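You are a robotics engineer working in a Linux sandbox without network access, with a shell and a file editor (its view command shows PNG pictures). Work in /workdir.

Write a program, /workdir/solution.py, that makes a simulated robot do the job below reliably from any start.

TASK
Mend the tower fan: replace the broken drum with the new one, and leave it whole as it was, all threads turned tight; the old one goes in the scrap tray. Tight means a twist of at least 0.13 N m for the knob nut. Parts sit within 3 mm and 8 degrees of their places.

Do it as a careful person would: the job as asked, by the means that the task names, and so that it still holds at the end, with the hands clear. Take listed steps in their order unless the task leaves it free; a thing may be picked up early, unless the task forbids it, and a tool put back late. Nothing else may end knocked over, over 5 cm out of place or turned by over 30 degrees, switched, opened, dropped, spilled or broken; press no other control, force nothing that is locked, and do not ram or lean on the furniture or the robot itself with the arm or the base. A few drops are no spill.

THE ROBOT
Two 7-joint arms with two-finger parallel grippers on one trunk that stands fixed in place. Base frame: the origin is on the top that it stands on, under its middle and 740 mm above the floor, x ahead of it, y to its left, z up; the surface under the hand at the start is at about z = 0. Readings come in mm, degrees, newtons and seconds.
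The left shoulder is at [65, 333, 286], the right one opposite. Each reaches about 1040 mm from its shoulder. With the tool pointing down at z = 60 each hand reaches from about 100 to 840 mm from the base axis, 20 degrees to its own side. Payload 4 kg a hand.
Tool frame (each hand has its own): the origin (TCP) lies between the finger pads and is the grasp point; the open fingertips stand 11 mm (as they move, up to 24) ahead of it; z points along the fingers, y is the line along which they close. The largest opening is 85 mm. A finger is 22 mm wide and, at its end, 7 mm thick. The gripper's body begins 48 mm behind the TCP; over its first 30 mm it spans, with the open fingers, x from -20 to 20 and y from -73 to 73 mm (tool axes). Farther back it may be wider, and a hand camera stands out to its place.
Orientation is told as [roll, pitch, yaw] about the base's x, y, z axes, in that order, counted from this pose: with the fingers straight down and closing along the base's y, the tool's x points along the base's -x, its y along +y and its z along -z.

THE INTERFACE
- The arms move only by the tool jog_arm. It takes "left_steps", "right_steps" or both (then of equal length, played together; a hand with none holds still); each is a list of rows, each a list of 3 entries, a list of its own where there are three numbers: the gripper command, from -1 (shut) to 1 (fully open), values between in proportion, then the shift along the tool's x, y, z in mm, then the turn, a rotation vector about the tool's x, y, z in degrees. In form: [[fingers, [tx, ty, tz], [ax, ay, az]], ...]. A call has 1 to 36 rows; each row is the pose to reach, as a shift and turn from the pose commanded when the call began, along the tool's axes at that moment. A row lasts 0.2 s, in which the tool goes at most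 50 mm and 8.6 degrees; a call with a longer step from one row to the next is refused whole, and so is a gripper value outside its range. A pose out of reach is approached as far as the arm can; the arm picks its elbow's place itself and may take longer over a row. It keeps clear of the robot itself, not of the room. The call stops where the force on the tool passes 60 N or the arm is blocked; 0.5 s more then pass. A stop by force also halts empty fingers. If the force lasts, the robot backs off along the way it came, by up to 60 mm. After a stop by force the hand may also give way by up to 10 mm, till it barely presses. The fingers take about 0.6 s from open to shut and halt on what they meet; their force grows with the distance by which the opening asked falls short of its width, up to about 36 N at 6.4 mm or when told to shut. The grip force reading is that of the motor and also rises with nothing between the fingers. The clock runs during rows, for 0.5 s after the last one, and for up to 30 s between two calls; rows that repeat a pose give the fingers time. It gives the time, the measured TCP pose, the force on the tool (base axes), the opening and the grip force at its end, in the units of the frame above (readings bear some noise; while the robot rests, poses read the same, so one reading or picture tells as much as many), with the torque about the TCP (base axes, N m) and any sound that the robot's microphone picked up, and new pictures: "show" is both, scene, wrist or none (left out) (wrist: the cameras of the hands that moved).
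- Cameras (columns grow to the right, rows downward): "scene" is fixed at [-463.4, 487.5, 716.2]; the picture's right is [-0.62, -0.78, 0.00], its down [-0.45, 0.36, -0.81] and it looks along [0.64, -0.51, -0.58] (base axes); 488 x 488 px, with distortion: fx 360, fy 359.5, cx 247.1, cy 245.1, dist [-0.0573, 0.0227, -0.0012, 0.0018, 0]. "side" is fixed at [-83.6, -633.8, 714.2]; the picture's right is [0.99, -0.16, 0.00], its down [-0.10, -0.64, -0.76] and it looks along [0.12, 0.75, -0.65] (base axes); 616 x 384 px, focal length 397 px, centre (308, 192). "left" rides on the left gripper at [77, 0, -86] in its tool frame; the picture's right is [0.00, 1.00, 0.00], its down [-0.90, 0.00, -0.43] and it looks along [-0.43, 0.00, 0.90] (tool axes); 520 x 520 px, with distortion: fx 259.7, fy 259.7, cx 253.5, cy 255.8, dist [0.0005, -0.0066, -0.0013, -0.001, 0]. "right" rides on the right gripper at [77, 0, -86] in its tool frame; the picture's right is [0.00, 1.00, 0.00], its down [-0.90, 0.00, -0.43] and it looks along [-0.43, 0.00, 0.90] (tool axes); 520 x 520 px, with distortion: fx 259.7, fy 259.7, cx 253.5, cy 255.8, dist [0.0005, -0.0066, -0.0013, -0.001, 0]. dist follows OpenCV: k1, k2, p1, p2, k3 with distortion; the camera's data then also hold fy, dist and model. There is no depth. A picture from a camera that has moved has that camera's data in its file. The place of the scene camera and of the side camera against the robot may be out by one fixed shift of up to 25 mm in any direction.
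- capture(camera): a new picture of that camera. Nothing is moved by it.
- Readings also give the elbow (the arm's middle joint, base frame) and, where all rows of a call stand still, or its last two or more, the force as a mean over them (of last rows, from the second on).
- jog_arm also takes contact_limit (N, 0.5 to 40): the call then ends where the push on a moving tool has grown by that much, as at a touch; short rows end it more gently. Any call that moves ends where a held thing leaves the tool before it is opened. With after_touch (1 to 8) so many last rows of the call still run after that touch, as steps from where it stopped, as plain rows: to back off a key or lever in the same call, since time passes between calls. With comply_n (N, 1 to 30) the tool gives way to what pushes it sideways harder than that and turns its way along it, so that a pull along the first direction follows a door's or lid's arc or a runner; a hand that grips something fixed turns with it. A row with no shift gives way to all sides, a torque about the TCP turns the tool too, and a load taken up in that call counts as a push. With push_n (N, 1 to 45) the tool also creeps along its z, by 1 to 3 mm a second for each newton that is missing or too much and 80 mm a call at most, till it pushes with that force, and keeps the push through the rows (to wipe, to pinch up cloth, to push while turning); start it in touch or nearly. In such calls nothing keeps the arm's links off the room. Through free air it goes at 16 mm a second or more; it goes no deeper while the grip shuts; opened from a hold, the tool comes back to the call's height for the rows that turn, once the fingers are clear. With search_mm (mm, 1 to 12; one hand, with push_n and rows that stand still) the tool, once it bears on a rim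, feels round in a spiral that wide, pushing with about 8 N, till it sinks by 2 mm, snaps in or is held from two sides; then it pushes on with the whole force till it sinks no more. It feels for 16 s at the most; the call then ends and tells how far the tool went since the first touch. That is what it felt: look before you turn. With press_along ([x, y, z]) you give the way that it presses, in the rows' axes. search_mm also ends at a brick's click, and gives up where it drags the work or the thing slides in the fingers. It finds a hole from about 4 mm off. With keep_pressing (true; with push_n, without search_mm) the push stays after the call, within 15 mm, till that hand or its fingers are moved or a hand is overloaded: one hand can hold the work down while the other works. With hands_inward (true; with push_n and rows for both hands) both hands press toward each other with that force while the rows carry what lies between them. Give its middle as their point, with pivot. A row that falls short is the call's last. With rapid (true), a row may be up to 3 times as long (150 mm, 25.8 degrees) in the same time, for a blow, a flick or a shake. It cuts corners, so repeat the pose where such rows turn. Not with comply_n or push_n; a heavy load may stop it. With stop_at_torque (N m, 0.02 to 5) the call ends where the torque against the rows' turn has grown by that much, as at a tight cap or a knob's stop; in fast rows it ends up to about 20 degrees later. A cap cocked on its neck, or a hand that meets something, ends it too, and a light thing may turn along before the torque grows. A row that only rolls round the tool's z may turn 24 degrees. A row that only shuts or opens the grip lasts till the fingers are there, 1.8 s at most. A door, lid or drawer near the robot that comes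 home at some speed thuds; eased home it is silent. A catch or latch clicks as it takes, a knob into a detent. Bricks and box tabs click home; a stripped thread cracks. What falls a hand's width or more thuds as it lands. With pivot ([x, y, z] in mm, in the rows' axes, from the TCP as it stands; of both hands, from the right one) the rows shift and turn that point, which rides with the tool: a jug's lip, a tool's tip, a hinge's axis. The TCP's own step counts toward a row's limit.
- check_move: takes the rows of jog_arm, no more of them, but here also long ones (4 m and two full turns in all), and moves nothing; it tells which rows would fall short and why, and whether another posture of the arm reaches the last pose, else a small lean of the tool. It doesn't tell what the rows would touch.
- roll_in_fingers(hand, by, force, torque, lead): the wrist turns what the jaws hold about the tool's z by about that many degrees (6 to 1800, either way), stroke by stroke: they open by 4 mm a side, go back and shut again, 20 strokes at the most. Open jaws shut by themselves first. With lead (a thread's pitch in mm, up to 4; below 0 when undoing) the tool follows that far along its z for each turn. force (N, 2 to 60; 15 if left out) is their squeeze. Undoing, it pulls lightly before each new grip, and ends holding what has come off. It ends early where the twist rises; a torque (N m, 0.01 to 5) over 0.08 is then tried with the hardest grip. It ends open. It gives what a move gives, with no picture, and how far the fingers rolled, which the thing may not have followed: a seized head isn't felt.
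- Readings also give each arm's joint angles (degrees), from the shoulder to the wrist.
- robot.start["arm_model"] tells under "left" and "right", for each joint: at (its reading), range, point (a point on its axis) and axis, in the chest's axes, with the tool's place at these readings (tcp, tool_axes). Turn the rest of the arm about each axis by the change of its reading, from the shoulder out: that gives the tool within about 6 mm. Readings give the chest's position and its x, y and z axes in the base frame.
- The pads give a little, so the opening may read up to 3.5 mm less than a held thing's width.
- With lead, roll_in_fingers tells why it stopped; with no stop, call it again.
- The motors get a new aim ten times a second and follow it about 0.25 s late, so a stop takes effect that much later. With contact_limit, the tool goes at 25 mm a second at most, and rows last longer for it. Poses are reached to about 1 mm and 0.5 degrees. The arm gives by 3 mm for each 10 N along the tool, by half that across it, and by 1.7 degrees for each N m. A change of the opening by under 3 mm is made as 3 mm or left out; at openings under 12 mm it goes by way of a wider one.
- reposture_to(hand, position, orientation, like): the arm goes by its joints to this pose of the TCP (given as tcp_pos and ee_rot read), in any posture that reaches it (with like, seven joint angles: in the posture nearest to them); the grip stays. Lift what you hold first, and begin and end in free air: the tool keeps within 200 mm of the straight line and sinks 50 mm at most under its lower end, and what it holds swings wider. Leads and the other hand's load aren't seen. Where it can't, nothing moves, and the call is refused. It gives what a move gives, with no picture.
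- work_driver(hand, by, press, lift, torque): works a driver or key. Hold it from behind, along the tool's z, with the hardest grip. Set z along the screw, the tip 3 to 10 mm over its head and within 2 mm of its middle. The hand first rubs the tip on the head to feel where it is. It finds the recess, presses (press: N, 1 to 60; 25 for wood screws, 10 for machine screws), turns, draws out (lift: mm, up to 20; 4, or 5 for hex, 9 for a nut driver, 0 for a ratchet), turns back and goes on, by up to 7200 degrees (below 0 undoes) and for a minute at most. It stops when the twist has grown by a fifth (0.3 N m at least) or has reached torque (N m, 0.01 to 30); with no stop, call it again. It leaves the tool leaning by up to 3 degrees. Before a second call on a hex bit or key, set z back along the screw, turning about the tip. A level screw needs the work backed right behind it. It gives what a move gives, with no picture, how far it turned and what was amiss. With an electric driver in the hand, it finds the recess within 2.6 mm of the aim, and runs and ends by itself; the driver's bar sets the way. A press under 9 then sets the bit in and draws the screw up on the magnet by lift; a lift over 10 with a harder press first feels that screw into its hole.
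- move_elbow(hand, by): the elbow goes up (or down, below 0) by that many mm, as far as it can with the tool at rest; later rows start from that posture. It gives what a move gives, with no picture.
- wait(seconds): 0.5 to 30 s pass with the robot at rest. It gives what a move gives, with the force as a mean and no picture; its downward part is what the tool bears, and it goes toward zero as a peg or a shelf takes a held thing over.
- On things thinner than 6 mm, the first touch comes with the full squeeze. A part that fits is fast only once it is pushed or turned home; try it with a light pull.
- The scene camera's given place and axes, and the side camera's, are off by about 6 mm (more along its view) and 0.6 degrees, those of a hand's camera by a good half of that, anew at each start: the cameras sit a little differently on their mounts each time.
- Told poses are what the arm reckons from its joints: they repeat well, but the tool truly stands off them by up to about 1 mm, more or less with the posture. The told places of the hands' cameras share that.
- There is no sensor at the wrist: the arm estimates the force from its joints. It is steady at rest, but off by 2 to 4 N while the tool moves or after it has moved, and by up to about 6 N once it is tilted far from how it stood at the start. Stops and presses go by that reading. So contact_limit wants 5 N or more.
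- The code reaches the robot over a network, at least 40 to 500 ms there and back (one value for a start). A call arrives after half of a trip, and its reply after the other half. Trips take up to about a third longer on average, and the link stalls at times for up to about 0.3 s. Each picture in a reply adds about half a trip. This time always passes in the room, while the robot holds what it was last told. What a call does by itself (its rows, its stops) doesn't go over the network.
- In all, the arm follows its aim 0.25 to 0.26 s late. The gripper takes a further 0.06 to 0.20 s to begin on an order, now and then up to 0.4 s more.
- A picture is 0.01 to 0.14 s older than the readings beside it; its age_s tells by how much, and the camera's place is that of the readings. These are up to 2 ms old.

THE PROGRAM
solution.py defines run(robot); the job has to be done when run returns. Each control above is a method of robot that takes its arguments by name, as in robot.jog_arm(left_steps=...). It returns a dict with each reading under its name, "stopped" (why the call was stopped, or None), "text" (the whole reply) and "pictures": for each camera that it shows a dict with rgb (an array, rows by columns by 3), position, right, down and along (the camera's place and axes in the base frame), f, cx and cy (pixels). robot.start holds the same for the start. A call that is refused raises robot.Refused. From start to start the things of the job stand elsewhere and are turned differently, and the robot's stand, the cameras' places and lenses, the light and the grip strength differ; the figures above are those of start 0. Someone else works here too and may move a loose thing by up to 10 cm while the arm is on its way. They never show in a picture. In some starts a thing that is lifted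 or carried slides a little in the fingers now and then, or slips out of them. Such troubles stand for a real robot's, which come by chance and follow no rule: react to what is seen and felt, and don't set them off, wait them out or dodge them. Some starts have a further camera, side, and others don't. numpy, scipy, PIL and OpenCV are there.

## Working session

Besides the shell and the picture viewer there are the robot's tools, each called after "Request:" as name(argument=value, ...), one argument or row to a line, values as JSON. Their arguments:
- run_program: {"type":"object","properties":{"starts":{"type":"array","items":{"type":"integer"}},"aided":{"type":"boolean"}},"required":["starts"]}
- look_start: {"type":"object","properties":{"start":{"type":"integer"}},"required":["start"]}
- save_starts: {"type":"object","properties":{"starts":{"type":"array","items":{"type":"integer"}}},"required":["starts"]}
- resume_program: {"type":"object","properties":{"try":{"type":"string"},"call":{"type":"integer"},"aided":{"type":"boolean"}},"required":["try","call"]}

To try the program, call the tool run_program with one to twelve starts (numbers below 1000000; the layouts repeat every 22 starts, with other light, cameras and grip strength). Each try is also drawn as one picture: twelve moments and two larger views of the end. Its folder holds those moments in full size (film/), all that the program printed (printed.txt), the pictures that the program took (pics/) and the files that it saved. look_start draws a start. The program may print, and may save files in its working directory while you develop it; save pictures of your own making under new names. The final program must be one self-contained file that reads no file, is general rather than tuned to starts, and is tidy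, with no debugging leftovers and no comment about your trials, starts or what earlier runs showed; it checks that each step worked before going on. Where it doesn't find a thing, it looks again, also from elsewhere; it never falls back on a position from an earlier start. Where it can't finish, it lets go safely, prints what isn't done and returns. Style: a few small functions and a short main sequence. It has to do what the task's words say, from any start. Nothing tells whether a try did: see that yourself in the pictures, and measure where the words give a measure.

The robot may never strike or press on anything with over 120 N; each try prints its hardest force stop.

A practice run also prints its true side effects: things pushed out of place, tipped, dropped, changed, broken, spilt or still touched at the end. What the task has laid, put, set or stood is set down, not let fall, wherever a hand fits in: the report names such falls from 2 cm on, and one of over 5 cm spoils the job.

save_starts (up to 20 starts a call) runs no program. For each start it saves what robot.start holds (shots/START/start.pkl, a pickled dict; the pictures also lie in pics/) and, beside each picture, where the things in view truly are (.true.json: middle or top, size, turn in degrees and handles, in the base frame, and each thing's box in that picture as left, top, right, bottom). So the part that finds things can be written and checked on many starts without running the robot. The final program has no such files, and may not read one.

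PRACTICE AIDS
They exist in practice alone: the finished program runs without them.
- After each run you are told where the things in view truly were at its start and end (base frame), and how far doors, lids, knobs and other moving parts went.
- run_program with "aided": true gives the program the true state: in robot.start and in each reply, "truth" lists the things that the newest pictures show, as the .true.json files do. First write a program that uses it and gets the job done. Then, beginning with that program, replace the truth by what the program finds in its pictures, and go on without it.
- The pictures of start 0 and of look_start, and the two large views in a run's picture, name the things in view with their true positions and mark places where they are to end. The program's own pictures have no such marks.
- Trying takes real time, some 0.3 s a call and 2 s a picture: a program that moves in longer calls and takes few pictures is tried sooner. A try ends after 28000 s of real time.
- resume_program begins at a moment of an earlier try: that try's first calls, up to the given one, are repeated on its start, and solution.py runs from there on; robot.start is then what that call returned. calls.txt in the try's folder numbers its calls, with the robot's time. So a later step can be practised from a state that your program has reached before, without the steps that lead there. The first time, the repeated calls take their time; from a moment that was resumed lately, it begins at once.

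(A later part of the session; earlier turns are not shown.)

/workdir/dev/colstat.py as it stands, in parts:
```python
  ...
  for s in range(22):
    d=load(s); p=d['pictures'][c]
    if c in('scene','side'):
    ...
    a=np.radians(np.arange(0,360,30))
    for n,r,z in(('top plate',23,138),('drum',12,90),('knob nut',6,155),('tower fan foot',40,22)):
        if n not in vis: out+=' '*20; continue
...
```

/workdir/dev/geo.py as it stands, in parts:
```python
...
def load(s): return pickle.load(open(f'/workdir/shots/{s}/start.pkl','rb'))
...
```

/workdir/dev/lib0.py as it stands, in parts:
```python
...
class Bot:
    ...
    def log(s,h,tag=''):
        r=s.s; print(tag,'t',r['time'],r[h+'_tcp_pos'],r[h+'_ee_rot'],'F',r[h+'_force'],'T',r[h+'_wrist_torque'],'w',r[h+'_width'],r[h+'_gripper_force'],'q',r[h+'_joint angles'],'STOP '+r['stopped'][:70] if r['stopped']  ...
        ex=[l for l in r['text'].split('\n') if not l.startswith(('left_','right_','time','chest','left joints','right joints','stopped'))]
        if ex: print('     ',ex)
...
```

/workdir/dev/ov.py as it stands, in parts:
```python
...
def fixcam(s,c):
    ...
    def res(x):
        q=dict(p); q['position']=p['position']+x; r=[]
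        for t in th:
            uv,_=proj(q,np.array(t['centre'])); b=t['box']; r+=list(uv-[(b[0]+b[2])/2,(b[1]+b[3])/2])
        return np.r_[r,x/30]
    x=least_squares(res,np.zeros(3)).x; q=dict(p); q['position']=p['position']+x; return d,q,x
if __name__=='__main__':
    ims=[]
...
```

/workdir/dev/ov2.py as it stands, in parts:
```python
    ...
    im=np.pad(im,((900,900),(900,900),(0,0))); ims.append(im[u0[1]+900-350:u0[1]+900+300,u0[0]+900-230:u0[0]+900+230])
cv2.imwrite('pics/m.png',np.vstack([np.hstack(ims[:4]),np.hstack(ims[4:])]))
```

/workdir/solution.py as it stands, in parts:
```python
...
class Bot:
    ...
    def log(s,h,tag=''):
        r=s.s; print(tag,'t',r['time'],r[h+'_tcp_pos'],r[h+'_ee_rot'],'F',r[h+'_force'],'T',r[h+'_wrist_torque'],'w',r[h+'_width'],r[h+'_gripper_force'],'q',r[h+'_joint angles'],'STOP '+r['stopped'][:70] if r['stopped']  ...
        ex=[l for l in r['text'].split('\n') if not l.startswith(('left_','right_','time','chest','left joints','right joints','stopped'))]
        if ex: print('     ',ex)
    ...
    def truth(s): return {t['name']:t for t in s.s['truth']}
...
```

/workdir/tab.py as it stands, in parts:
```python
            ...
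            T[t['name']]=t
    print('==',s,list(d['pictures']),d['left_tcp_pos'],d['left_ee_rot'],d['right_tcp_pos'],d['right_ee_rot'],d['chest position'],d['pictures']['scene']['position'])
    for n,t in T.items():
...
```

```bash
mkdir -p /workdir/dev/src; cd /workdir; cat > dev/src/a_see.py <<'E'
"""Mend the tower fan: take it apart, swap the broken drum for the new one, and put it together.

Lengths are in mm and angles in degrees. A pose is a 4 x 4 matrix in the base frame.
"""
import cv2
import numpy as np
from numpy.linalg import inv, norm
from scipy.optimize import least_squares
from scipy.spatial.transform import Rotation


class Trouble(Exception):
    """A step did not work."""


# ---------------------------------------------------------------- geometry

def frame(pos=(0, 0, 0), yaw=0.0, pitch=0.0):
    """Pose(s) at pos whose x axis is raised by pitch and then turned about the vertical by yaw."""
    x, y, z, a, b = np.broadcast_arrays(*np.moveaxis(np.asarray(pos, float), -1, 0),
                                        np.radians(yaw), np.radians(pitch))
    ca, sa, cb, sb, o = np.cos(a), np.sin(a), np.cos(b), np.sin(b), 0 * a
    cells = [ca * cb, -sa, -ca * sb, x, sa * cb, ca, -sa * sb, y, sb, o, cb, z, o, o, o, o + 1]
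    return np.stack(cells, -1).reshape(x.shape + (4, 4))


def tool(pos, heading, pitch=0.0):
    """Tool pose(s), fingers down: the camera stands out toward heading, and pitch raises it."""
    return frame(pos, heading, pitch) @ np.diag([1.0, -1.0, -1.0, 1.0])


def nudge(step):
    """The pose of a shift and a rotation vector."""
    pose = frame(step[:3])
    pose[:3, :3] = Rotation.from_rotvec(step[3:], degrees=True).as_matrix()
    return pose


def raised(pose, height):
    return frame((0, 0, height)) @ pose


def carried(pose, points):
    """Points given in the frame of the pose(s), in the base frame."""
    return points @ np.swapaxes(pose[..., :3, :3], -1, -2) + pose[..., None, :3, 3]


def bearing(vector):
    return np.degrees(np.arctan2(vector[..., 1], vector[..., 0]))


def wrap(angle):
    return (angle + 180) % 360 - 180


def apart(a, b):
    """How far apart two poses are, seen from above."""
    return norm(a[..., :2, 3] - b[..., :2, 3], axis=-1)


def lattice(centre, reach, step):
    """Points on a level grid round centre."""
    line = np.arange(-(reach // step), reach // step + 1) * step
    x, y = (v.ravel() for v in np.meshgrid(line, line))
    return (np.c_[x, y, 0 * x] + centre)[np.hypot(x, y) <= reach]


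def lathe(profile, box=(0, 0)):
    """Points on rings of (radius, height); box moves the four quarters apart to a rounded box."""
    a = np.radians(np.arange(3.75, 360, 7.5))
    rim = np.c_[np.cos(a), np.sin(a)]
    return np.vstack([np.c_[r * rim + np.sign(rim) * box, 0 * a + z] for r, z in profile])


class Thing:
    """A convex thing with its origin in the middle of its underside."""

    def __init__(self, name, colour, points, seat=None, grip_height=None, keyed=False):
        self.name, self.colour, self.points = name, colour, points
        self.seat = seat                    # its height in the fan
        self.grip_height = grip_height      # the TCP's height over its origin
        self.keyed = keyed                  # it goes back turned as it was
        self.radius, self.height = norm(points[:, :2], axis=1).max(), points[:, 2].max()
        self.pose = None


# ---------------------------------------------------------------- pictures

def colour_masks(rgb):
    """Colour classes, judged against the green of the bench so that the light doesn't matter."""
    rgb = cv2.GaussianBlur(rgb, (0, 0), 0.8) + 4
    r, g, b = np.moveaxis(rgb, -1, 0)
    greenish = (g > 1.25 * r) & (g > 1.03 * b) & (g > 25)
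    bench = np.median(rgb[greenish], 0) if greenish.mean() > 0.02 else np.float32([52, 96, 76])
    r, light, b = np.moveaxis(np.log(rgb / bench), -1, 0)
    red = r - light
    blue = b - light - red / 2
    grey = (red > 0.33) & (abs(blue) < 0.2)
    masks = {"green": (red < 0.33) & (abs(blue) < 0.11), "grey": grey,
             "white": grey & (light > 0.15), "dark": grey & (light < 0.15),
             "teal": (red < 0.33) & (blue > 0.13) & (blue < 0.48),
             "blue": (red < 0.45) & (blue > 0.48), "red": red > 1.15,
             "brown": (red < 1.15) & (blue < -0.35)}
    return {name: mask.astype(np.float32) for name, mask in masks.items()}


class View:
    """A picture with its camera; mount is the correction of the camera's told place."""

    def __init__(self, picture, mount=np.eye(4)):
        self.picture, self.mount = picture, mount
        self.rgb = np.float32(picture["rgb"])
        self.masks = colour_masks(self.rgb)
        self.told = frame(picture["position"])
        self.told[:3, :3] = np.c_[picture["right"], picture["down"], picture["along"]]

    def project(self, points, step=np.eye(4)):
        """Pixels of base-frame points; step is a further change of the mount."""
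        p, to_camera = self.picture, inv(self.told @ self.mount @ step)
        seen = points @ to_camera[:3, :3].T + to_camera[:3, 3]
        x, y = np.moveaxis(np.clip(seen[..., :2] / np.maximum(seen[..., 2:], 1), -1.6, 1.6), -1, 0)
        k1, k2, p1, p2, k3 = p.get("dist", np.zeros(5))
        r2 = x * x + y * y
        gain = 1 + r2 * (k1 + r2 * (k2 + r2 * k3))
        u = x * gain + 2 * p1 * x * y + p2 * (r2 + 2 * x * x)
        v = y * gain + 2 * p2 * x * y + p1 * (r2 + 2 * y * y)
        return np.stack([p["f"] * u + p["cx"], p.get("fy", p["f"]) * v + p["cy"]], -1)

    def shows(self, colour, pixels):
        """How far each pixel of a table of pixels has the colour (0 outside the picture)."""
        return cv2.remap(self.masks[colour], np.float32(pixels), None, cv2.INTER_LINEAR)

    def match(self, thing, poses):
        """For each pose: the thing's colour inside its outline less that just outside."""
        pixels = self.project(carried(poses, thing.points[::3]))
        middle = (pixels.max(1, keepdims=True) + pixels.min(1, keepdims=True)) / 2
        a = np.radians(np.arange(10, 370, 45))
        corners = (pixels @ np.array([np.cos(a), np.sin(a)])).argmax(1)
        rim = np.take_along_axis(pixels, corners[..., None], 1) - middle
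        rim = np.concatenate([rim, (rim + np.roll(rim, 1, 1)) / 2], 1)
        inside, outside = (self.shows(thing.colour, middle + k * rim) for k in (0.78, 1.3))
        return (inside - outside).mean(1)

    def edges(self, thing, pose, reach):
        """Where the thing's outline truly runs, within reach pixels of where the pose puts it.

        Gives points of the thing, the outline's normals and pixels there, and which were found.
        """
        pixels = self.project(carried(pose, thing.points))
        hull = cv2.convexHull(np.float32(pixels))[:, 0], cv2.convexHull(np.float32(pixels), returnPoints=False)[:, 0]
        hull = np.r_[hull[1], hull[1][0]]
        run = np.r_[0, np.cumsum(norm(np.diff(pixels[hull], axis=0), axis=1))]
        stops = np.linspace(0, run[-1], 120, endpoint=False)
        points = np.stack([np.interp(stops, run, c) for c in thing.points[hull].T], 1)
        at = self.project(carried(pose, points))
        normal = (np.roll(at, -1, 0) - np.roll(at, 1, 0))[:, ::-1] * (1, -1)
        normal /= norm(normal, axis=1, keepdims=True)
        steps = np.arange(-reach - 2.5, reach + 2.6, 0.5)
        lines = np.float32(at[:, None] + steps[:, None] * normal[:, None])
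        rgb = cv2.remap(cv2.GaussianBlur(self.rgb, (0, 0), 0.9), lines, None, cv2.INTER_CUBIC,
                        borderMode=cv2.BORDER_REPLICATE)
        contrast = norm(rgb[:, 4:] - rgb[:, :-4], axis=2)
        before, here, after = contrast[:, 2:-4], contrast[:, 3:-3], contrast[:, 4:-2]
        own = self.shows(thing.colour, lines)
        score = here * (here > before) * (here >= after) * (own[:, :-10] - own[:, 10:] > 0.4)
        best = np.arange(len(at)), score.argmax(1)
        fine = (before - after)[best] / np.minimum((before - 2 * here + after)[best], -1e-3) / 4
        at = at + (steps[5:-5][best[1]] + fine)[:, None] * normal
        return points, normal, at, score[best] > 6


def fit(views, things, poses, slack, mount_slack=None):
    """Fit the things' poses to their outlines, each within slack (three shifts, three turns).

    With mount_slack the views' common mount is fitted too. Gives the poses and, for each thing,
    the share of its outline that was found.
    """
    slack = np.array([np.zeros(6) if mount_slack is None else mount_slack] + list(slack), float)
    free = slack > 0

    def steps(x):
        values = np.zeros(slack.shape)
        values[free] = x * slack[free]
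        return [nudge(v) for v in values]

    def misses(x, found):
        mount, *moves = steps(x)
        return [(normal * (view.project(carried(poses[i] @ moves[i], points), mount) - at)).sum(1)[ok]
                for view, i, (points, normal, at, ok) in found]

    x = np.zeros(free.sum())
    mount = views[0].mount.copy()
    for reach in (12, 6, 3, 2):
        change, *moves = steps(x)
        views[0].mount[:] = mount @ change
        found = [(view, i, view.edges(thing, poses[i] @ moves[i], reach))
                 for view in views for i, thing in enumerate(things)]
        views[0].mount[:] = mount
        x = least_squares(lambda x: np.concatenate(misses(x, found) + [x]), x,
                          loss="cauchy", f_scale=reach / 4, max_nfev=15).x
    close = np.reshape([(abs(m) < 1).sum() / 120 for m in misses(x, found)], (len(views), -1))
    change, *moves = steps(x)
    views[0].mount[:] = mount @ change
    return [pose @ move for pose, move in zip(poses, moves)], close.mean(0)
E
cat > dev/t1.py <<'E'
import sys,pickle,glob,time; exec(open('dev/src/a_see.py').read())
np.set_printoptions(precision=2,suppress=True,linewidth=200)
foot=Thing('foot','grey',lathe([(2,0),(8,6),(8,16),(6,20),(2,22)],(40,40)))
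plate=Thing('plate','teal',lathe([(24.8,0),(28,4),(29,5),(29,12.5),(27.5,14)]))
knob=Thing('knob','dark',lathe([(15.8,0),(15.8,16),(15,17)]))
def draw(v,th,poses,K=3):
    im=cv2.resize(v.picture['rgb'][...,::-1],None,fx=K,fy=K,interpolation=cv2.INTER_CUBIC)
    for t,p in zip(th,poses):
        uv=v.project(carried(p,t.points)); h=cv2.convexHull(np.float32(uv))[:,0]
        cv2.polylines(im,[np.int32((h+.5)*K*8-4)],True,(0,255,255),1,cv2.LINE_AA,3)
        P,n,at,ok=v.edges(t,p,3)
        for a in at[ok]: cv2.circle(im,tuple(np.int32((a+.5)*K).tolist()),1,(0,0,255),-1)
    return im
if __name__=='__main__':
    m=np.eye(4); V=[View(pickle.load(open(f,'rb'))['pictures']['right'],m) for f in sorted(glob.glob('runs/003_start1/cap0[1-8]*.pkl'))]; V.pop(6)
    th=[foot,plate,knob]; P0=[frame((254,89,z),-174) for z in(0,124,138)]
    for v in V: 
        P,c=fit([v],th,P0,[(8,8,0,0,0,5),(8,8,0,0,0,0),(8,8,0,0,0,0)]); print([p[:2,3] for p in P],c)
    t=time.time(); P,c=fit(V,th,P0,[(8,8,0,0,0,5),(8,8,0,0,0,0),(8,8,0,0,0,0)],(4,4,4,.4,.4,.4)); print(time.time()-t,m[:3,3],Rotation.from_matrix(m[:3,:3]).as_rotvec(degrees=True),[p[:2,3] for p in P],c)
    for v in V: 
        Q,c=fit([v],th,P,[(8,8,0,0,0,5),(8,8,0,0,0,0),(8,8,0,0,0,0)]); print([p[:2,3] for p in Q],c,bearing(Q[0][:3,0]))
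    cv2.imwrite('pics/m.png',np.vstack([np.hstack([draw(v,th,P,4)[560:1360,720:1340] for v in vv]) for vv in (V[1:4],[V[0],V[6],V[6]])]))
E
python3 dev/t1.py
```

```text
[array([258.  ,  90.84]), array([256.37,  89.93]), array([255.76,  90.24])] [0.7  0.83 0.81]
[array([257.22,  90.33]), array([254.93,  90.28]), array([253.37,  90.04])] [0.6  0.64 0.53]
[array([255.77,  93.01]), array([254.74,  91.06]), array([254.08,  89.57])] [0.53 0.66 0.54]
[array([255.73,  87.42]), array([254.45,  88.76]), array([253.1 ,  90.56])] [0.52 0.65 0.54]
[array([258.83,  90.14]), array([257.62,  89.05]), array([257.24,  88.87])] [0.67 0.92 0.76]
[array([257.53,  90.26]), array([255.26,  87.57]), array([255.02,  87.31])] [0.7  0.54 0.53]
[array([257.3 ,  89.44]), array([254.64,  88.87]), array([252.01,  89.52])] [0.54 0.38 0.37]
1.484884262084961 [ 1.29  0.69 -4.37] [ 0.5  -0.28 -0.05] [array([253.89,  90.15]), array([253.92,  90.12]), array([253.8 ,  90.19])] [0.72 0.77 0.64]
[array([253.7 ,  90.14]), array([254.04,  90.16]), array([253.75,  90.15])] [0.72 0.91 0.79] -174.06219865127034
[array([253.94,  90.5 ]), array([253.76,  90.4 ]), array([253.52,  90.54])] [0.72 0.8  0.57] -174.04256372398999
[array([254.08,  90.  ]), array([253.89,  90.14]), array([253.83,  90.01])] [0.71 0.79 0.82] -174.30043621996873
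[array([253.67,  90.13]), array([253.99,  89.75]), array([253.64,  90.5 ])] [0.71 0.86 0.59] -173.99543580209686
[array([253.64,  89.97]), array([254.01,  90.19]), array([253.98,  90.21])] [0.71 0.99 0.75] -174.34818379681954
[array([254.18,  90.87]), array([253.53,  89.72]), array([253.85,  90.08])] [0.76 0.52 0.55] -174.15994768283244
[array([254.33,  90.03]), array([253.88,  90.07]), array([253.48,  90.07])] [0.72 0.56 0.49] -174.20453261902128
```

View /workdir/pics/m.png

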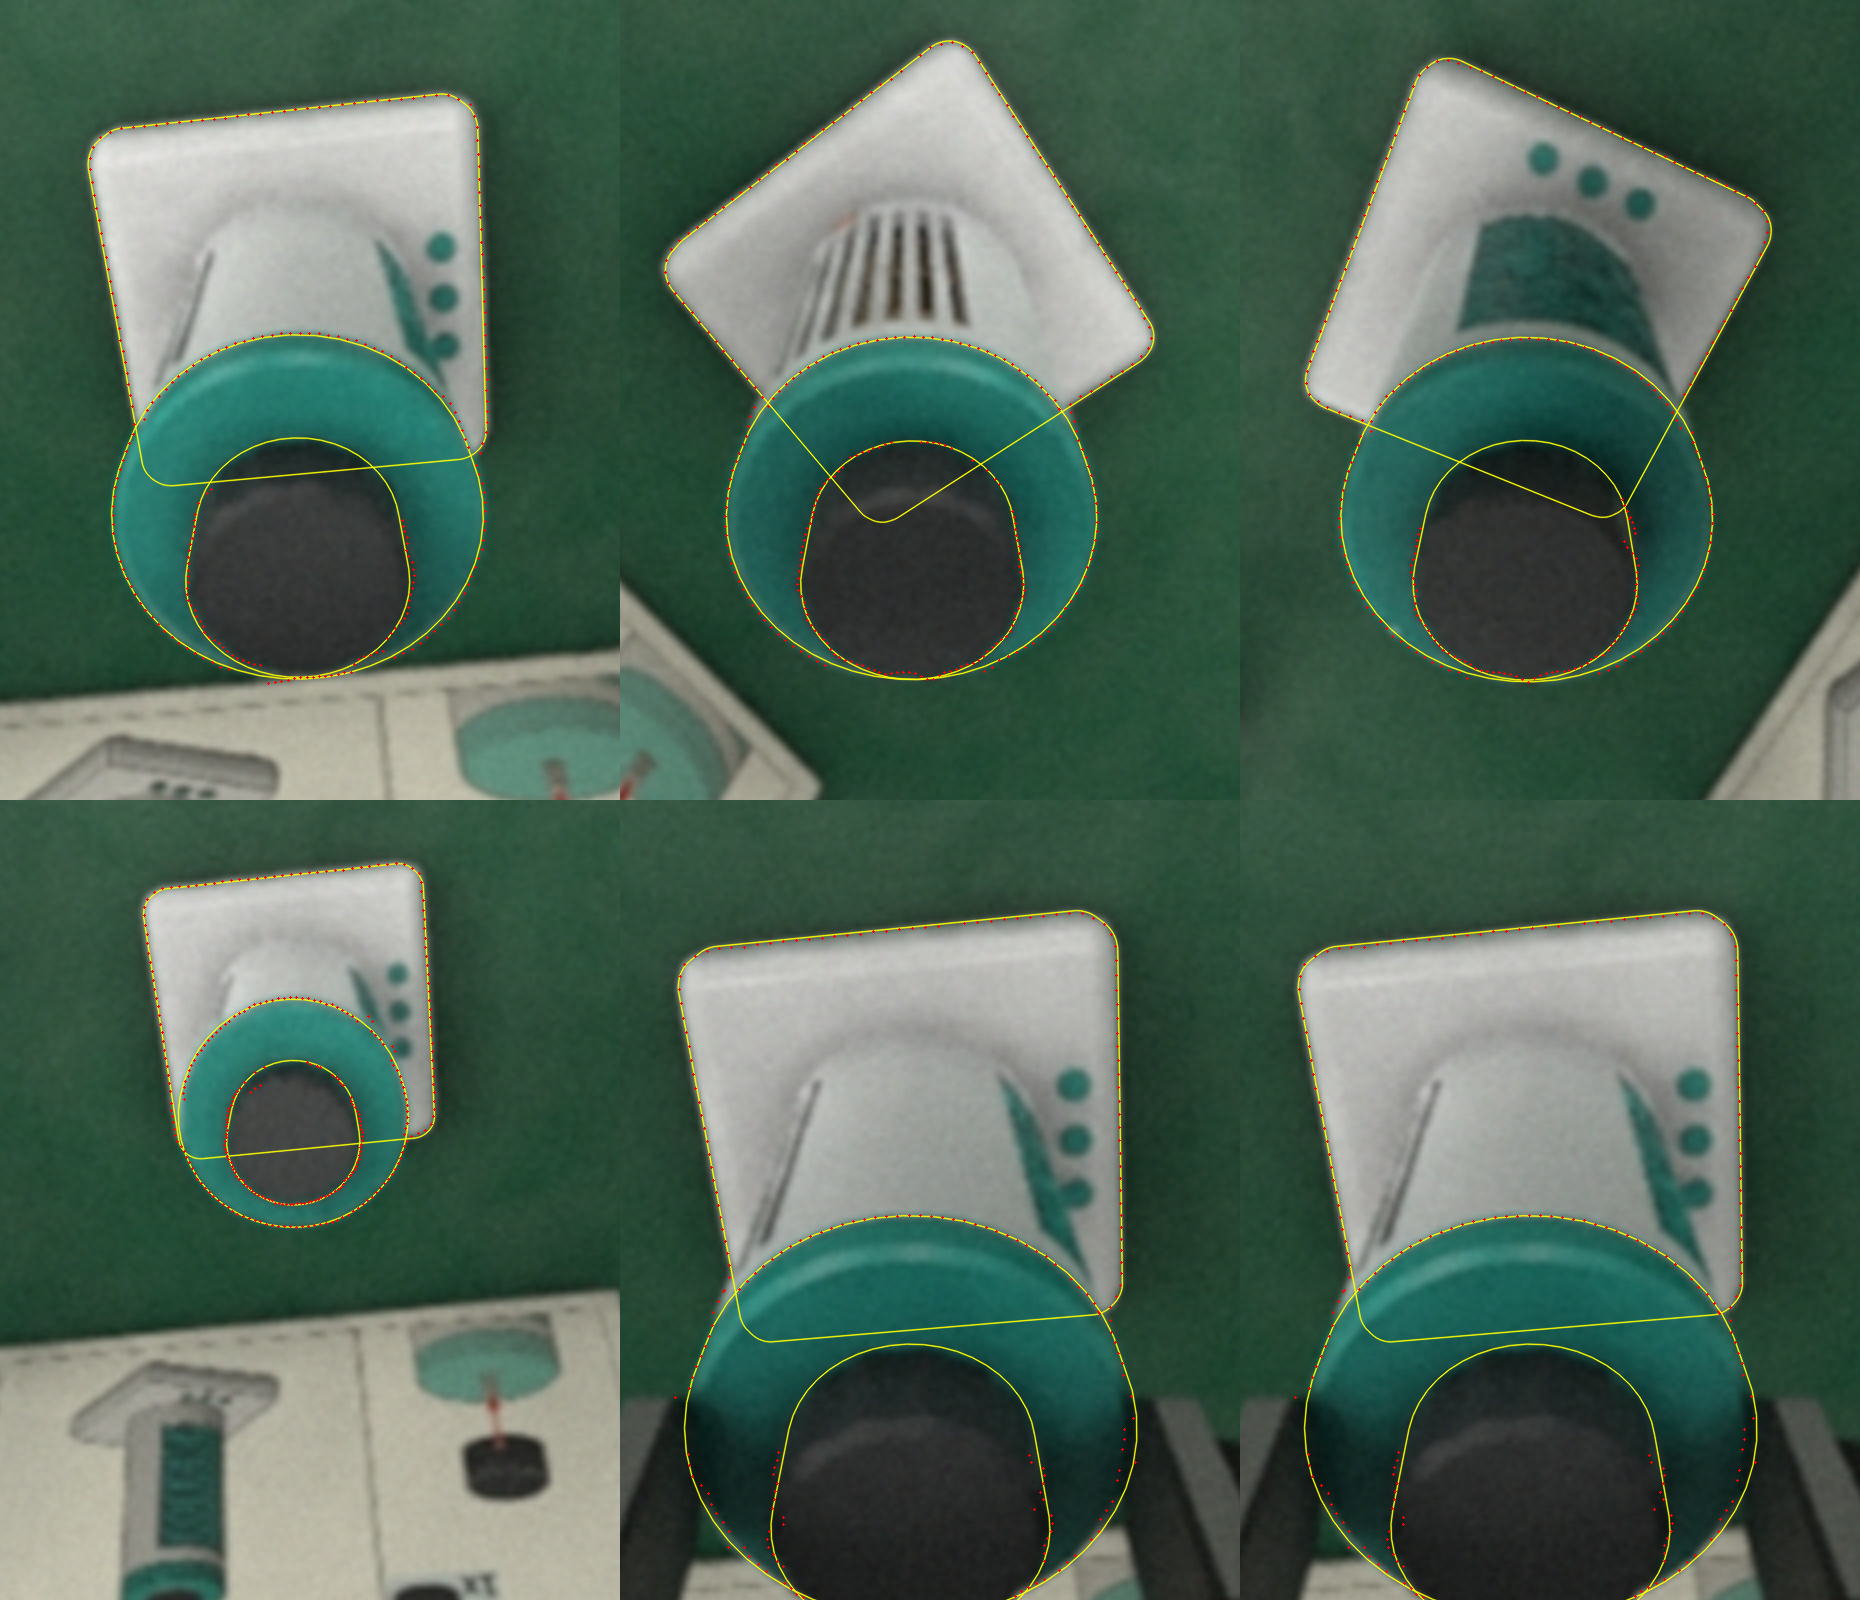

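```bash
cd /workdir; cat > dev/t2.py <<'E'
exec(open('dev/t1.py').read().split("if __name__")[0])
m=nudge(np.array([1.29,0.69,-4.37,0.5,-0.28,-0.05]))
def L(run,n): 
    r=pickle.load(open(glob.glob(f'runs/{run}_start1/cap{n:02d}*.pkl')[0],'rb')); return View(r['pictures']['right'],m),{t['name']:t for t in r['truth']}
rows=[]
for n in(2,3,4):
    v,T=L('003',n); a=np.radians(np.arange(-180,180,0.5)); z=np.arange(140,15,-0.5)
    A,Z=np.meshgrid(a,z); P=np.stack([29*np.cos(A),29*np.sin(A),Z],-1)
    uv=v.project(carried(frame((253.9,90.1,0),96),P.reshape(-1,3)).reshape(P.shape))
    im=cv2.remap(v.picture['rgb'][...,::-1],np.float32(uv),None,cv2.INTER_CUBIC); im[-6:,::60]=(0,0,255); im[::20,:6]=(0,0,255); rows.append(im)
g=np.arange(-62,62.5,0.5); X,Y=np.meshgrid(g,g); v,T=L('003',4)
uv=v.project(carried(frame((253.9,90.1,22),96),np.stack([X,Y,0*X],-1).reshape(-1,3)).reshape(X.shape+(3,))); im=cv2.remap(v.picture['rgb'][...,::-1],np.float32(uv),None,cv2.INTER_CUBIC); im[124,4::20]=(0,0,255);im[4::20,124]=(0,0,255)
top=np.hstack([np.vstack(rows),cv2.resize(im,(750,750))])
sleeve=Thing('sleeve','grey',lathe([(29,0),(29,106)])); drum=Thing('drum','blue',lathe([(21,0),(21,90)])); old=Thing('old','brown',drum.points)
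tray=Thing('tray','red',lathe([(8,0),(10,3),(10,28)],(65,50)))
ims=[]
for run,n,t,name,sl in[('003',7,drum,'drum',0),('003',6,tray,'scrap tray',0),('007',2,knob,'knob nut',0),('007',9,plate,'top plate',0),('007',10,sleeve,'louvre sleeve',0),('007',16,sleeve,'louvre sleeve',0),('007',17,old,'broken drum',0),('007',7,plate,'top plate',1),('007',14,sleeve,'louvre sleeve',1),('007',21,old,'broken drum',1),('006',3,knob,'knob nut',1),('007',13,sleeve,'louvre sleeve',1)]:
    v,T=L(run,n); tt=T[name]; p0=frame((*tt['centre'][:2],tt['foot_top_z'][0]),tt['yaw'])
    P,c=fit([v],[t],[p0@frame((2,-2,0))],[(8,8,6*sl,3*sl,3*sl,5*(t is tray))]); print(name,sl,p0[:3,3],P[0][:3,3],c,'tilt',np.degrees(P[0][:2,2]),tt['tilt'],'match',v.match(t,P[0][None]))
    u=v.project(carried(P[0],t.points)).mean(0); K=2 if t not in(tray,) else 1.5; K=2
    im=np.pad(draw(v,[t],P,K),((300,300),(300,300),(0,0))); x,y=np.int32(u*K)+300; ims.append(im[y-245:y+245,x-184:x+184])
cv2.imwrite('pics/m.png',top); cv2.imwrite('pics/m2.png',np.vstack([np.hstack(ims[i:i+4]) for i in(0,4,8)]))
E
python3 dev/t2.py
```

```text
drum 0 [ 217. -101.    0.] [217.25 -99.97   0.  ] [0.95] tilt [0. 0.] 0 match [1.]
scrap tray 0 [  74. -174.    0.] [  72.53 -173.36    0.  ] [0.57] tilt [0. 0.] 0 match [0.75]
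knob nut 0 [ 333. -150.    0.] [ 333.49 -149.01    0.  ] [0.79] tilt [0. 0.] 0 match [1.]
top plate 0 [331. -69.   0.] [331.38 -68.6    0.  ] [0.74] tilt [0. 0.] 0 match [1.]
louvre sleeve 0 [255.  90.  22.] [255.4   90.86  22.  ] [0.48] tilt [0. 0.] 0 match [-0.11]
louvre sleeve 0 [141.  31.   0.] [140.82  31.37   0.  ] [0.66] tilt [0. 0.] 0 match [0.62]
broken drum 0 [255.  90.  31.] [255.1   90.33  31.  ] [0.88] tilt [0. 0.] 0 match [0.94]
top plate 1 [256.  90. 175.] [256.5  91.3 174.6] [0.77] tilt [-0.82 -0.88] 0 match [0.94]
louvre sleeve 1 [255.  91. 167.] [254.3   91.39 167.25] [0.26] tilt [1.17 0.52] 1 match [-0.06]
broken drum 1 [255.  89. 163.] [255.23  88.81 160.14] [0.63] tilt [-0.34 -1.76] 0 match [0.98]
knob nut 1 [254.  92. 142.] [254.19  91.91 141.56] [0.9] tilt [0.07 4.28] 0 match [1.]
louvre sleeve 1 [255.  90.  42.] [251.22  94.37  41.65] [0.17] tilt [ 3.24 -2.36] 0 match [-0.]
```

View /workdir/pics/m.png

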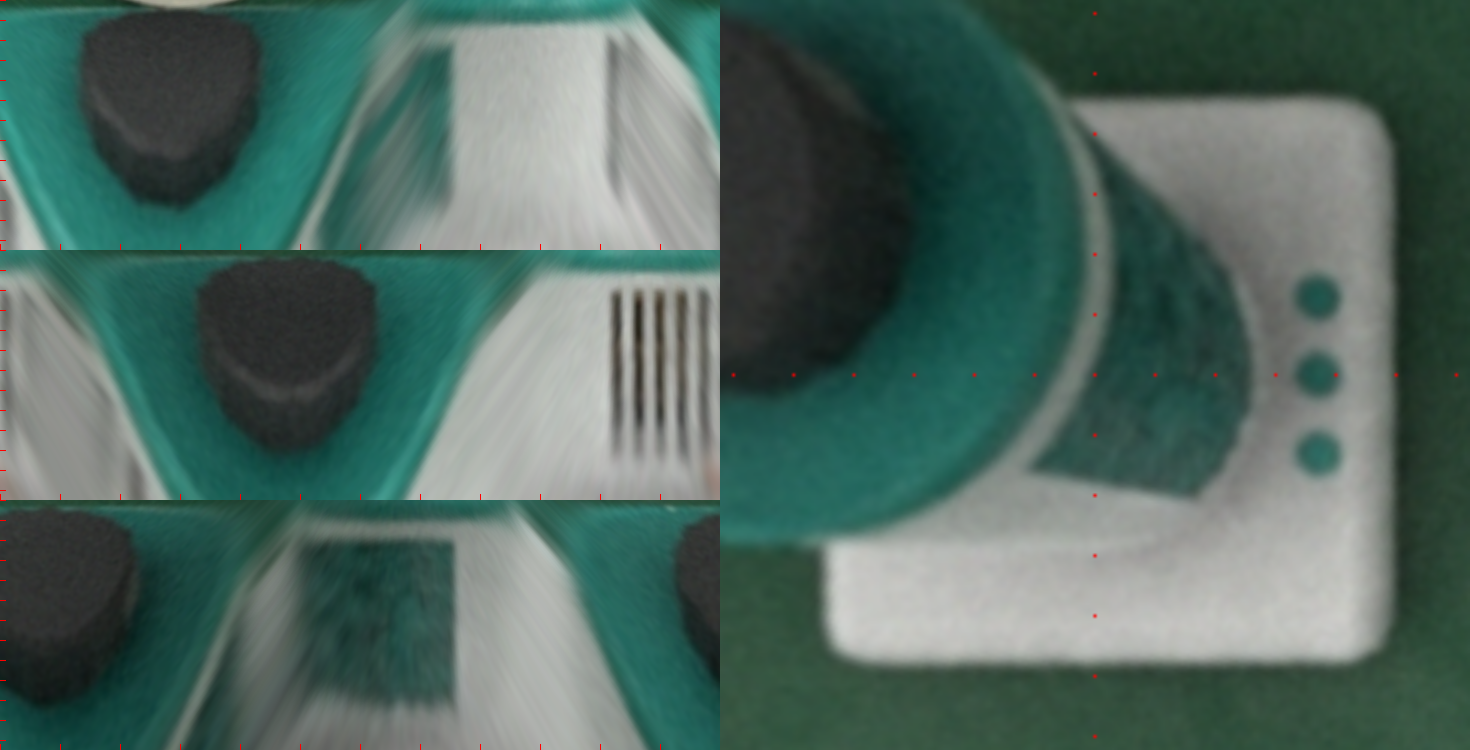

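View /workdir/pics/m2.png

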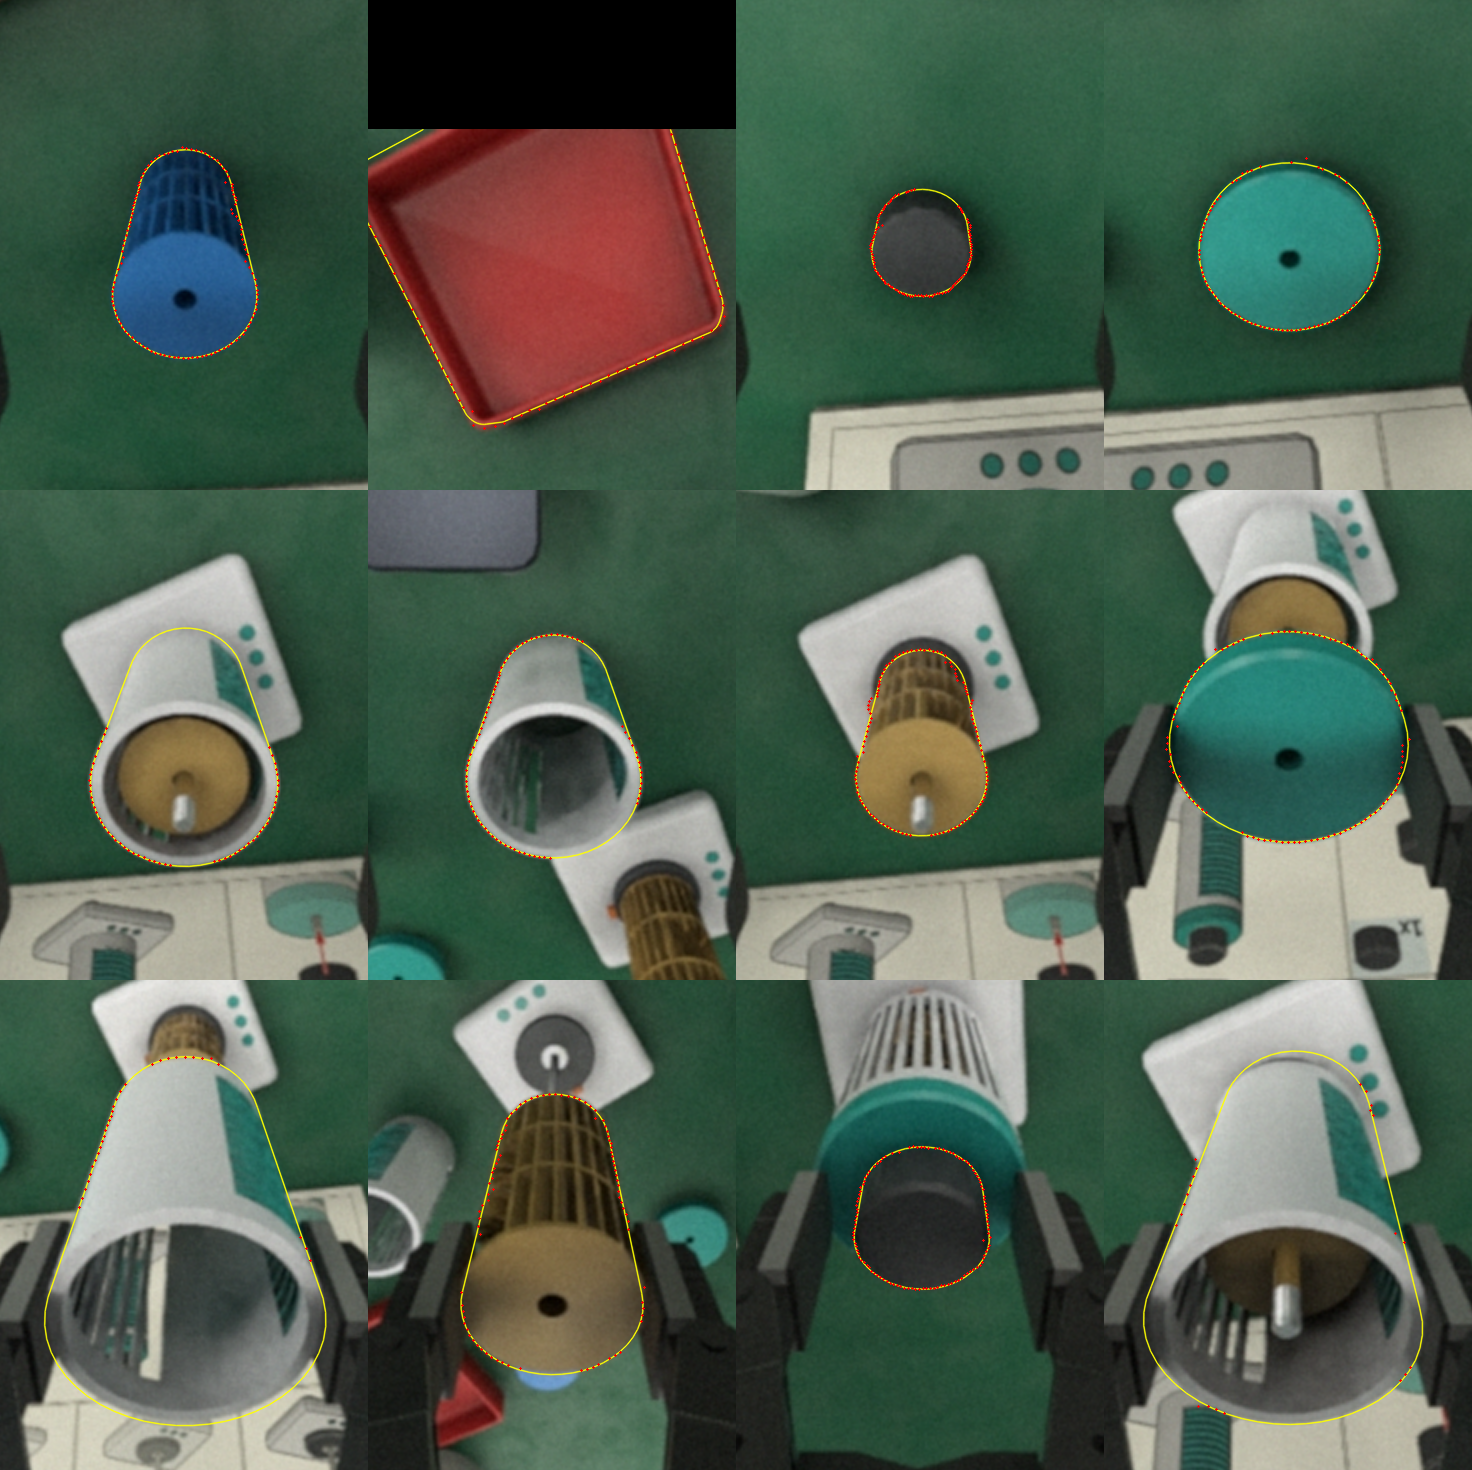

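```bash
cd /workdir; python3 - <<'E'
s=open('dev/src/a_see.py').read()
s=s[:s.index('class Thing:')]+'''class Thing:
    """A convex thing with its origin in the middle of its underside."""

    def __init__(self, name, colour, profile, box=(0, 0), bore=None, seat=None, grip=None):
        self.name, self.colour = name, colour
        self.points = lathe(profile, box)
        self.radius, self.height = norm(self.points[:, :2], axis=1).max(), self.points[:, 2].max()
        self.round = not any(box)
        self.bore = bore and lathe([(bore, self.height)])   # the rim of the hole in its top
        self.seat = seat                                    # its height in the fan
        self.grip = grip                                    # the TCP's height over its origin
        self.pose = None


'''+s[s.index('# ---------------------------------------------------------------- pictures'):s.index('    def match(')]+'''    def match(self, thing, poses, play=0.25):
        """For each pose: the thing's colour inside its outline less that just outside."""
        pixels = self.project(carried(poses, thing.points[::3]))
        middle = (pixels.max(1, keepdims=True) + pixels.min(1, keepdims=True)) / 2
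        a = np.radians(np.arange(10, 370, 45))
        corners = (pixels @ np.array([np.cos(a), np.sin(a)])).argmax(1)
        rim = np.take_along_axis(pixels, corners[..., None], 1) - middle
        rim = np.concatenate([rim, (rim + np.roll(rim, 1, 1)) / 2], 1)
        inside, outside = (self.shows(thing.colour, middle + k * rim) for k in (1 - play, 1 + play))
        return (inside - outside).mean(1)

    def edges(self, points, colour, pose, reach, hole, step):
        """Seek the outline of the points within reach pixels of where the pose puts it.

        Gives the outline's points, and its normals and pixels, where an edge was found.
        """
        pixels = self.project(carried(pose, points), step)
        hull = cv2.convexHull(np.float32(pixels), returnPoints=False)[:, 0]
        hull = np.r_[hull, hull[0]]
        run = np.r_[0, np.cumsum(norm(np.diff(pixels[hull], axis=0), axis=1))]
        stops = np.linspace(0, run[-1], int(np.clip(run[-1], 20, OUTLINE)), endpoint=False)
        points = np.stack([np.interp(stops, run, c) for c in points[hull].T], 1)
        at = self.project(carried(pose, points), step)
        normal = (np.roll(at, -1, 0) - np.roll(at, 1, 0))[:, ::-1] * ((-1, 1) if hole else (1, -1))
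        normal /= norm(normal, axis=1, keepdims=True) + 1e-9
        steps = np.arange(-reach - 2.5, reach + 2.6, 0.5)
        lines = np.float32(at[:, None] + steps[:, None] * normal[:, None])
        rgb = cv2.remap(self.rgb, lines, None, cv2.INTER_CUBIC, borderMode=cv2.BORDER_REPLICATE)
        change = rgb[:, :-4] - rgb[:, 4:]
        contrast = np.maximum(change.mean(2), 0) if hole else norm(change, axis=2)
        before, here, after = contrast[:, 2:-4], contrast[:, 3:-3], contrast[:, 4:-2]
        own = self.shows(colour, lines)
        score = here * (here > before) * (here >= after) * own[:, :-10] * (1 - 0.7 * own[:, 10:])
        best = np.arange(len(at)), score.argmax(1)
        fine = (before - after)[best] / np.minimum((before - 2 * here + after)[best], -1e-3) / 4
        at = at + (steps[5:-5][best[1]] + fine)[:, None] * normal
        found = score[best] > 5
        return points[found], normal[found], at[found]


def fit(views, things, poses, slack, mount_slack=(0,) * 6):
    """Fit the things' poses to their outlines, each within its slack (three shifts, three turns).

    With mount_slack the views' common mount is fitted too. Gives the poses and, for each thing,
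    the share of its outline that was found.
    """
    slack = np.array([mount_slack, *slack], float)
    outlines = [(i, t.points, False) for i, t in enumerate(things)]
    outlines += [(i, t.bore, True) for i, t in enumerate(things) if t.bore is not None]

    def unpack(x):
        steps = np.zeros(slack.shape)
        steps[slack > 0] = x * slack[slack > 0]
        return nudge(steps[0]), [pose @ nudge(step) for pose, step in zip(poses, steps[1:])]

    def misses(x):
        mount, now = unpack(x)
        return [(normal * (view.project(carried(now[i], points), mount) - at)).sum(1)
                for i, view, points, normal, at in found]

    x = np.zeros((slack > 0).sum())
    for reach in (12, 6, 3, 2):
        mount, now = unpack(x)
        found = [(i, view, *view.edges(points, things[i].colour, now[i], reach, hole, mount))
                 for i, points, hole in outlines if reach < 12 or not hole for view in views]
        x = least_squares(lambda x: np.concatenate(misses(x) + [x]), x,
                          loss="cauchy", f_scale=reach / 4, max_nfev=15).x
    shares = np.reshape([(abs(m) < 1).sum() / OUTLINE for m in misses(x)], (len(outlines), -1))
    mount, now = unpack(x)
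    views[0].mount[:] = views[0].mount @ mount
    return now, shares.mean(1)[:len(things)]


def louvre_turn(view, pose):
    """By how much the sleeve is turned from pose, judged by its louvres and slots."""
    facing = bearing(carried(inv(pose), view.told[None, :3, 3])[0])
    angles = facing + np.arange(-54, 55)
    a, z = np.meshgrid(np.radians(angles), np.arange(40, 92, 4))
    pixels = view.project(carried(pose, np.stack([29 * np.cos(a), 29 * np.sin(a), z], -1)))
    teal = view.shows("teal", pixels).mean(0)
    light = cv2.remap(view.rgb[..., 1], np.float32(pixels), None, cv2.INTER_LINEAR).mean(0)
    turns = np.arange(-180, 180)
    off = abs(wrap(angles - turns[:, None]))
    slots = np.where(off > 126, 0.72 - 0.25 * np.cos((off - 128.5) / 10.7 * 2 * np.pi), 1)
    expected = np.where(off < 47, 0.45, slots)
    light = light * (expected.mean(1, keepdims=True) / light.mean())
    return turns[((teal - (off < 47)) ** 2 + (light - expected) ** 2).mean(1).argmin()]


def button_turn(view, pose):
    """By how many degrees the foot is turned from pose; None if its buttons don't show."""
    turns = np.array([0, 90, 180, -90])
    row = np.array([(37, y, 22.5) for y in (-13, 0, 13, -6.5, 6.5, -26, 26)])
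    teal = view.shows("teal", view.project(carried(pose @ frame(yaw=turns), row)))
    score = teal[:, :3].sum(1) - teal[:, 3:].sum(1)
    return turns[score.argmax()] if score.max() > 1.4 else None
'''
s=s.replace('''        self.rgb = np.float32(picture["rgb"])
''','''        self.rgb = cv2.GaussianBlur(np.float32(picture["rgb"]), (0, 0), 0.85)
''').replace('''    rgb = cv2.GaussianBlur(rgb, (0, 0), 0.8) + 4
''','''    rgb = rgb + 4
''').replace('''    def __init__(self, picture, mount=np.eye(4)):
        self.picture, self.mount = picture, mount''','''    def __init__(self, picture, mount=None):
        self.picture, self.mount = picture, np.eye(4) if mount is None else mount''').replace('''

class Trouble(''','''
OUTLINE = 120       # points sought along an outline
ROD_TOP = 148       # height of the tip of the fan's rod
UPPER_ARM, FOREARM, WRIST = 420.8, 314.3, 309.5
BLOCKED = 100       # the cost from which a pose is impossible
HOVER = 70          # from how far back the hand looks at what it is about to take


class Trouble(''').replace('''    masks = {"green": (red < 0.33) & (abs(blue) < 0.11), "grey": grey,
             "white": grey & (light > 0.15), "dark": grey & (light < 0.15),''','''    masks = {"green": (red < 0.33) & (abs(blue) < 0.11),
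             "white": grey & (light > -0.25), "dark": grey & (light < 0.15),''')
open('dev/src/a_see.py','w').write(s)
E
cat > dev/src/b_move.py <<'E'


# ---------------------------------------------------------------- the bench

def disc(cells):
    return cv2.getStructuringElement(cv2.MORPH_ELLIPSE, (cells, cells))


def depth_in(mask):
    """How far each 10 mm cell lies inside the mask (below 0: outside)."""
    inner, outer = (cv2.distanceTransform(np.uint8(m), cv2.DIST_L2, 5) for m in (mask, ~mask))
    return 10 * np.clip(inner - outer, -100, 100)


class Bench:
    """What the pictures have shown of the bench top and of the room, in 10 mm cells."""

    def __init__(self, indoors):
        line = np.arange(-1200, 1201, 10)
        self.cells = np.stack(np.meshgrid(line, line, [0]), -1)[:, :, 0]
        self.bare = np.zeros(self.cells.shape[:2], bool)
        self.indoors = np.zeros_like(self.bare)
        self.indoors[self.index(np.array(indoors))] = True

    def index(self, points):
        cell = np.clip(np.round(points[..., :2] / 10).astype(int) + 120, 0, 240)
        return cell[..., 1], cell[..., 0]

    def add(self, view, exact):
        """Note the green in a view. Only a hand's camera is exact enough to call a cell bare."""
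        green = np.uint8(view.shows("green", view.project(self.cells)) > 0.8)
        _, patches, stats, _ = cv2.connectedComponentsWithStats(cv2.morphologyEx(green, cv2.MORPH_OPEN, disc(3)))
        green = (patches > 0) & (stats[patches, cv2.CC_STAT_AREA] > 150)
        self.bare |= green & exact
        self.indoors |= cv2.erode(np.uint8(green), disc(3 if exact else 7)) > 0
        hull = cv2.convexHull(cv2.findNonZero(np.uint8(self.indoors)))
        self.room = depth_in(cv2.fillConvexPoly(np.zeros(green.shape, np.uint8), hull, 1) > 0)

    def open_ground(self, posts):
        """Distance from what is neither bare bench nor one of the known posts."""
        unknown = np.uint8(~self.bare)
        for x, y, radius, _ in posts:
            cv2.circle(unknown, (round(x / 10) + 120, round(y / 10) + 120), round(radius / 10) + 2, 0, -1)
        return depth_in(cv2.morphologyEx(unknown, cv2.MORPH_OPEN, disc(7)) == 0)


# ---------------------------------------------------------------- the arms

class Arm:
    """One arm with its gripper and camera."""

    def __init__(self, robot, name):
        self.robot, self.name = robot, name
        base = robot.start["arm_model"][name]["point"][0]
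        self.shoulder = np.add(robot.start["chest position"], (base[0], base[1], 0))
        self.mount = np.eye(4)          # correction of the camera's told place
        self.opening = 85               # what the fingers are told
        self.held = self.in_hand = None
        self.read(robot.start)

    def read(self, reply):
        def own(key):
            return np.array(reply[f"{self.name}_{key}"])

        turn = Rotation.from_euler("xyz", own("ee_rot"), degrees=True).as_rotvec(degrees=True)
        self.pose = nudge(np.r_[own("tcp_pos"), turn]) @ tool((0, 0, 0), 180)
        self.elbow, self.joints, self.width = own("elbow"), own("joint angles"), own("width")
        self.force, self.torque = own("force"), own("wrist_torque")
        return reply["stopped"]

    def rows(self, poses):
        steps = inv(self.pose) @ poses
        turns = Rotation.from_matrix(steps[:, :3, :3]).as_rotvec(degrees=True)
        return [self.row(step[:3, 3], turn) for step, turn in zip(steps, turns)]

    def row(self, shift=(0, 0, 0), turn=(0, 0, 0)):
        return [self.opening / 42.5 - 1, [float(v) for v in shift], [float(v) for v in turn]]

    def jog(self, rows, **options):
        """Run the rows; gives why they were stopped, if they were."""
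        return self.read(self.robot.jog_arm(**{f"{self.name}_steps": rows}, show="none", **options))

    def reaches(self, poses):
        reply = self.robot.check_move(**{f"{self.name}_steps": self.rows(poses)})
        return "fall short" not in reply["text"]

    def line(self, target, stride=30, **options):
        """Go straight to the target."""
        _, shift, turn = self.rows(target[None])[0]
        count = int(max(norm(shift) / stride, norm(turn) / 8)) + 1
        shares = np.linspace(0, 1, min(count, 36) + 1)[1:, None]
        return self.jog([self.row(*both) for both in zip(shares * shift, shares * turn)], **options)

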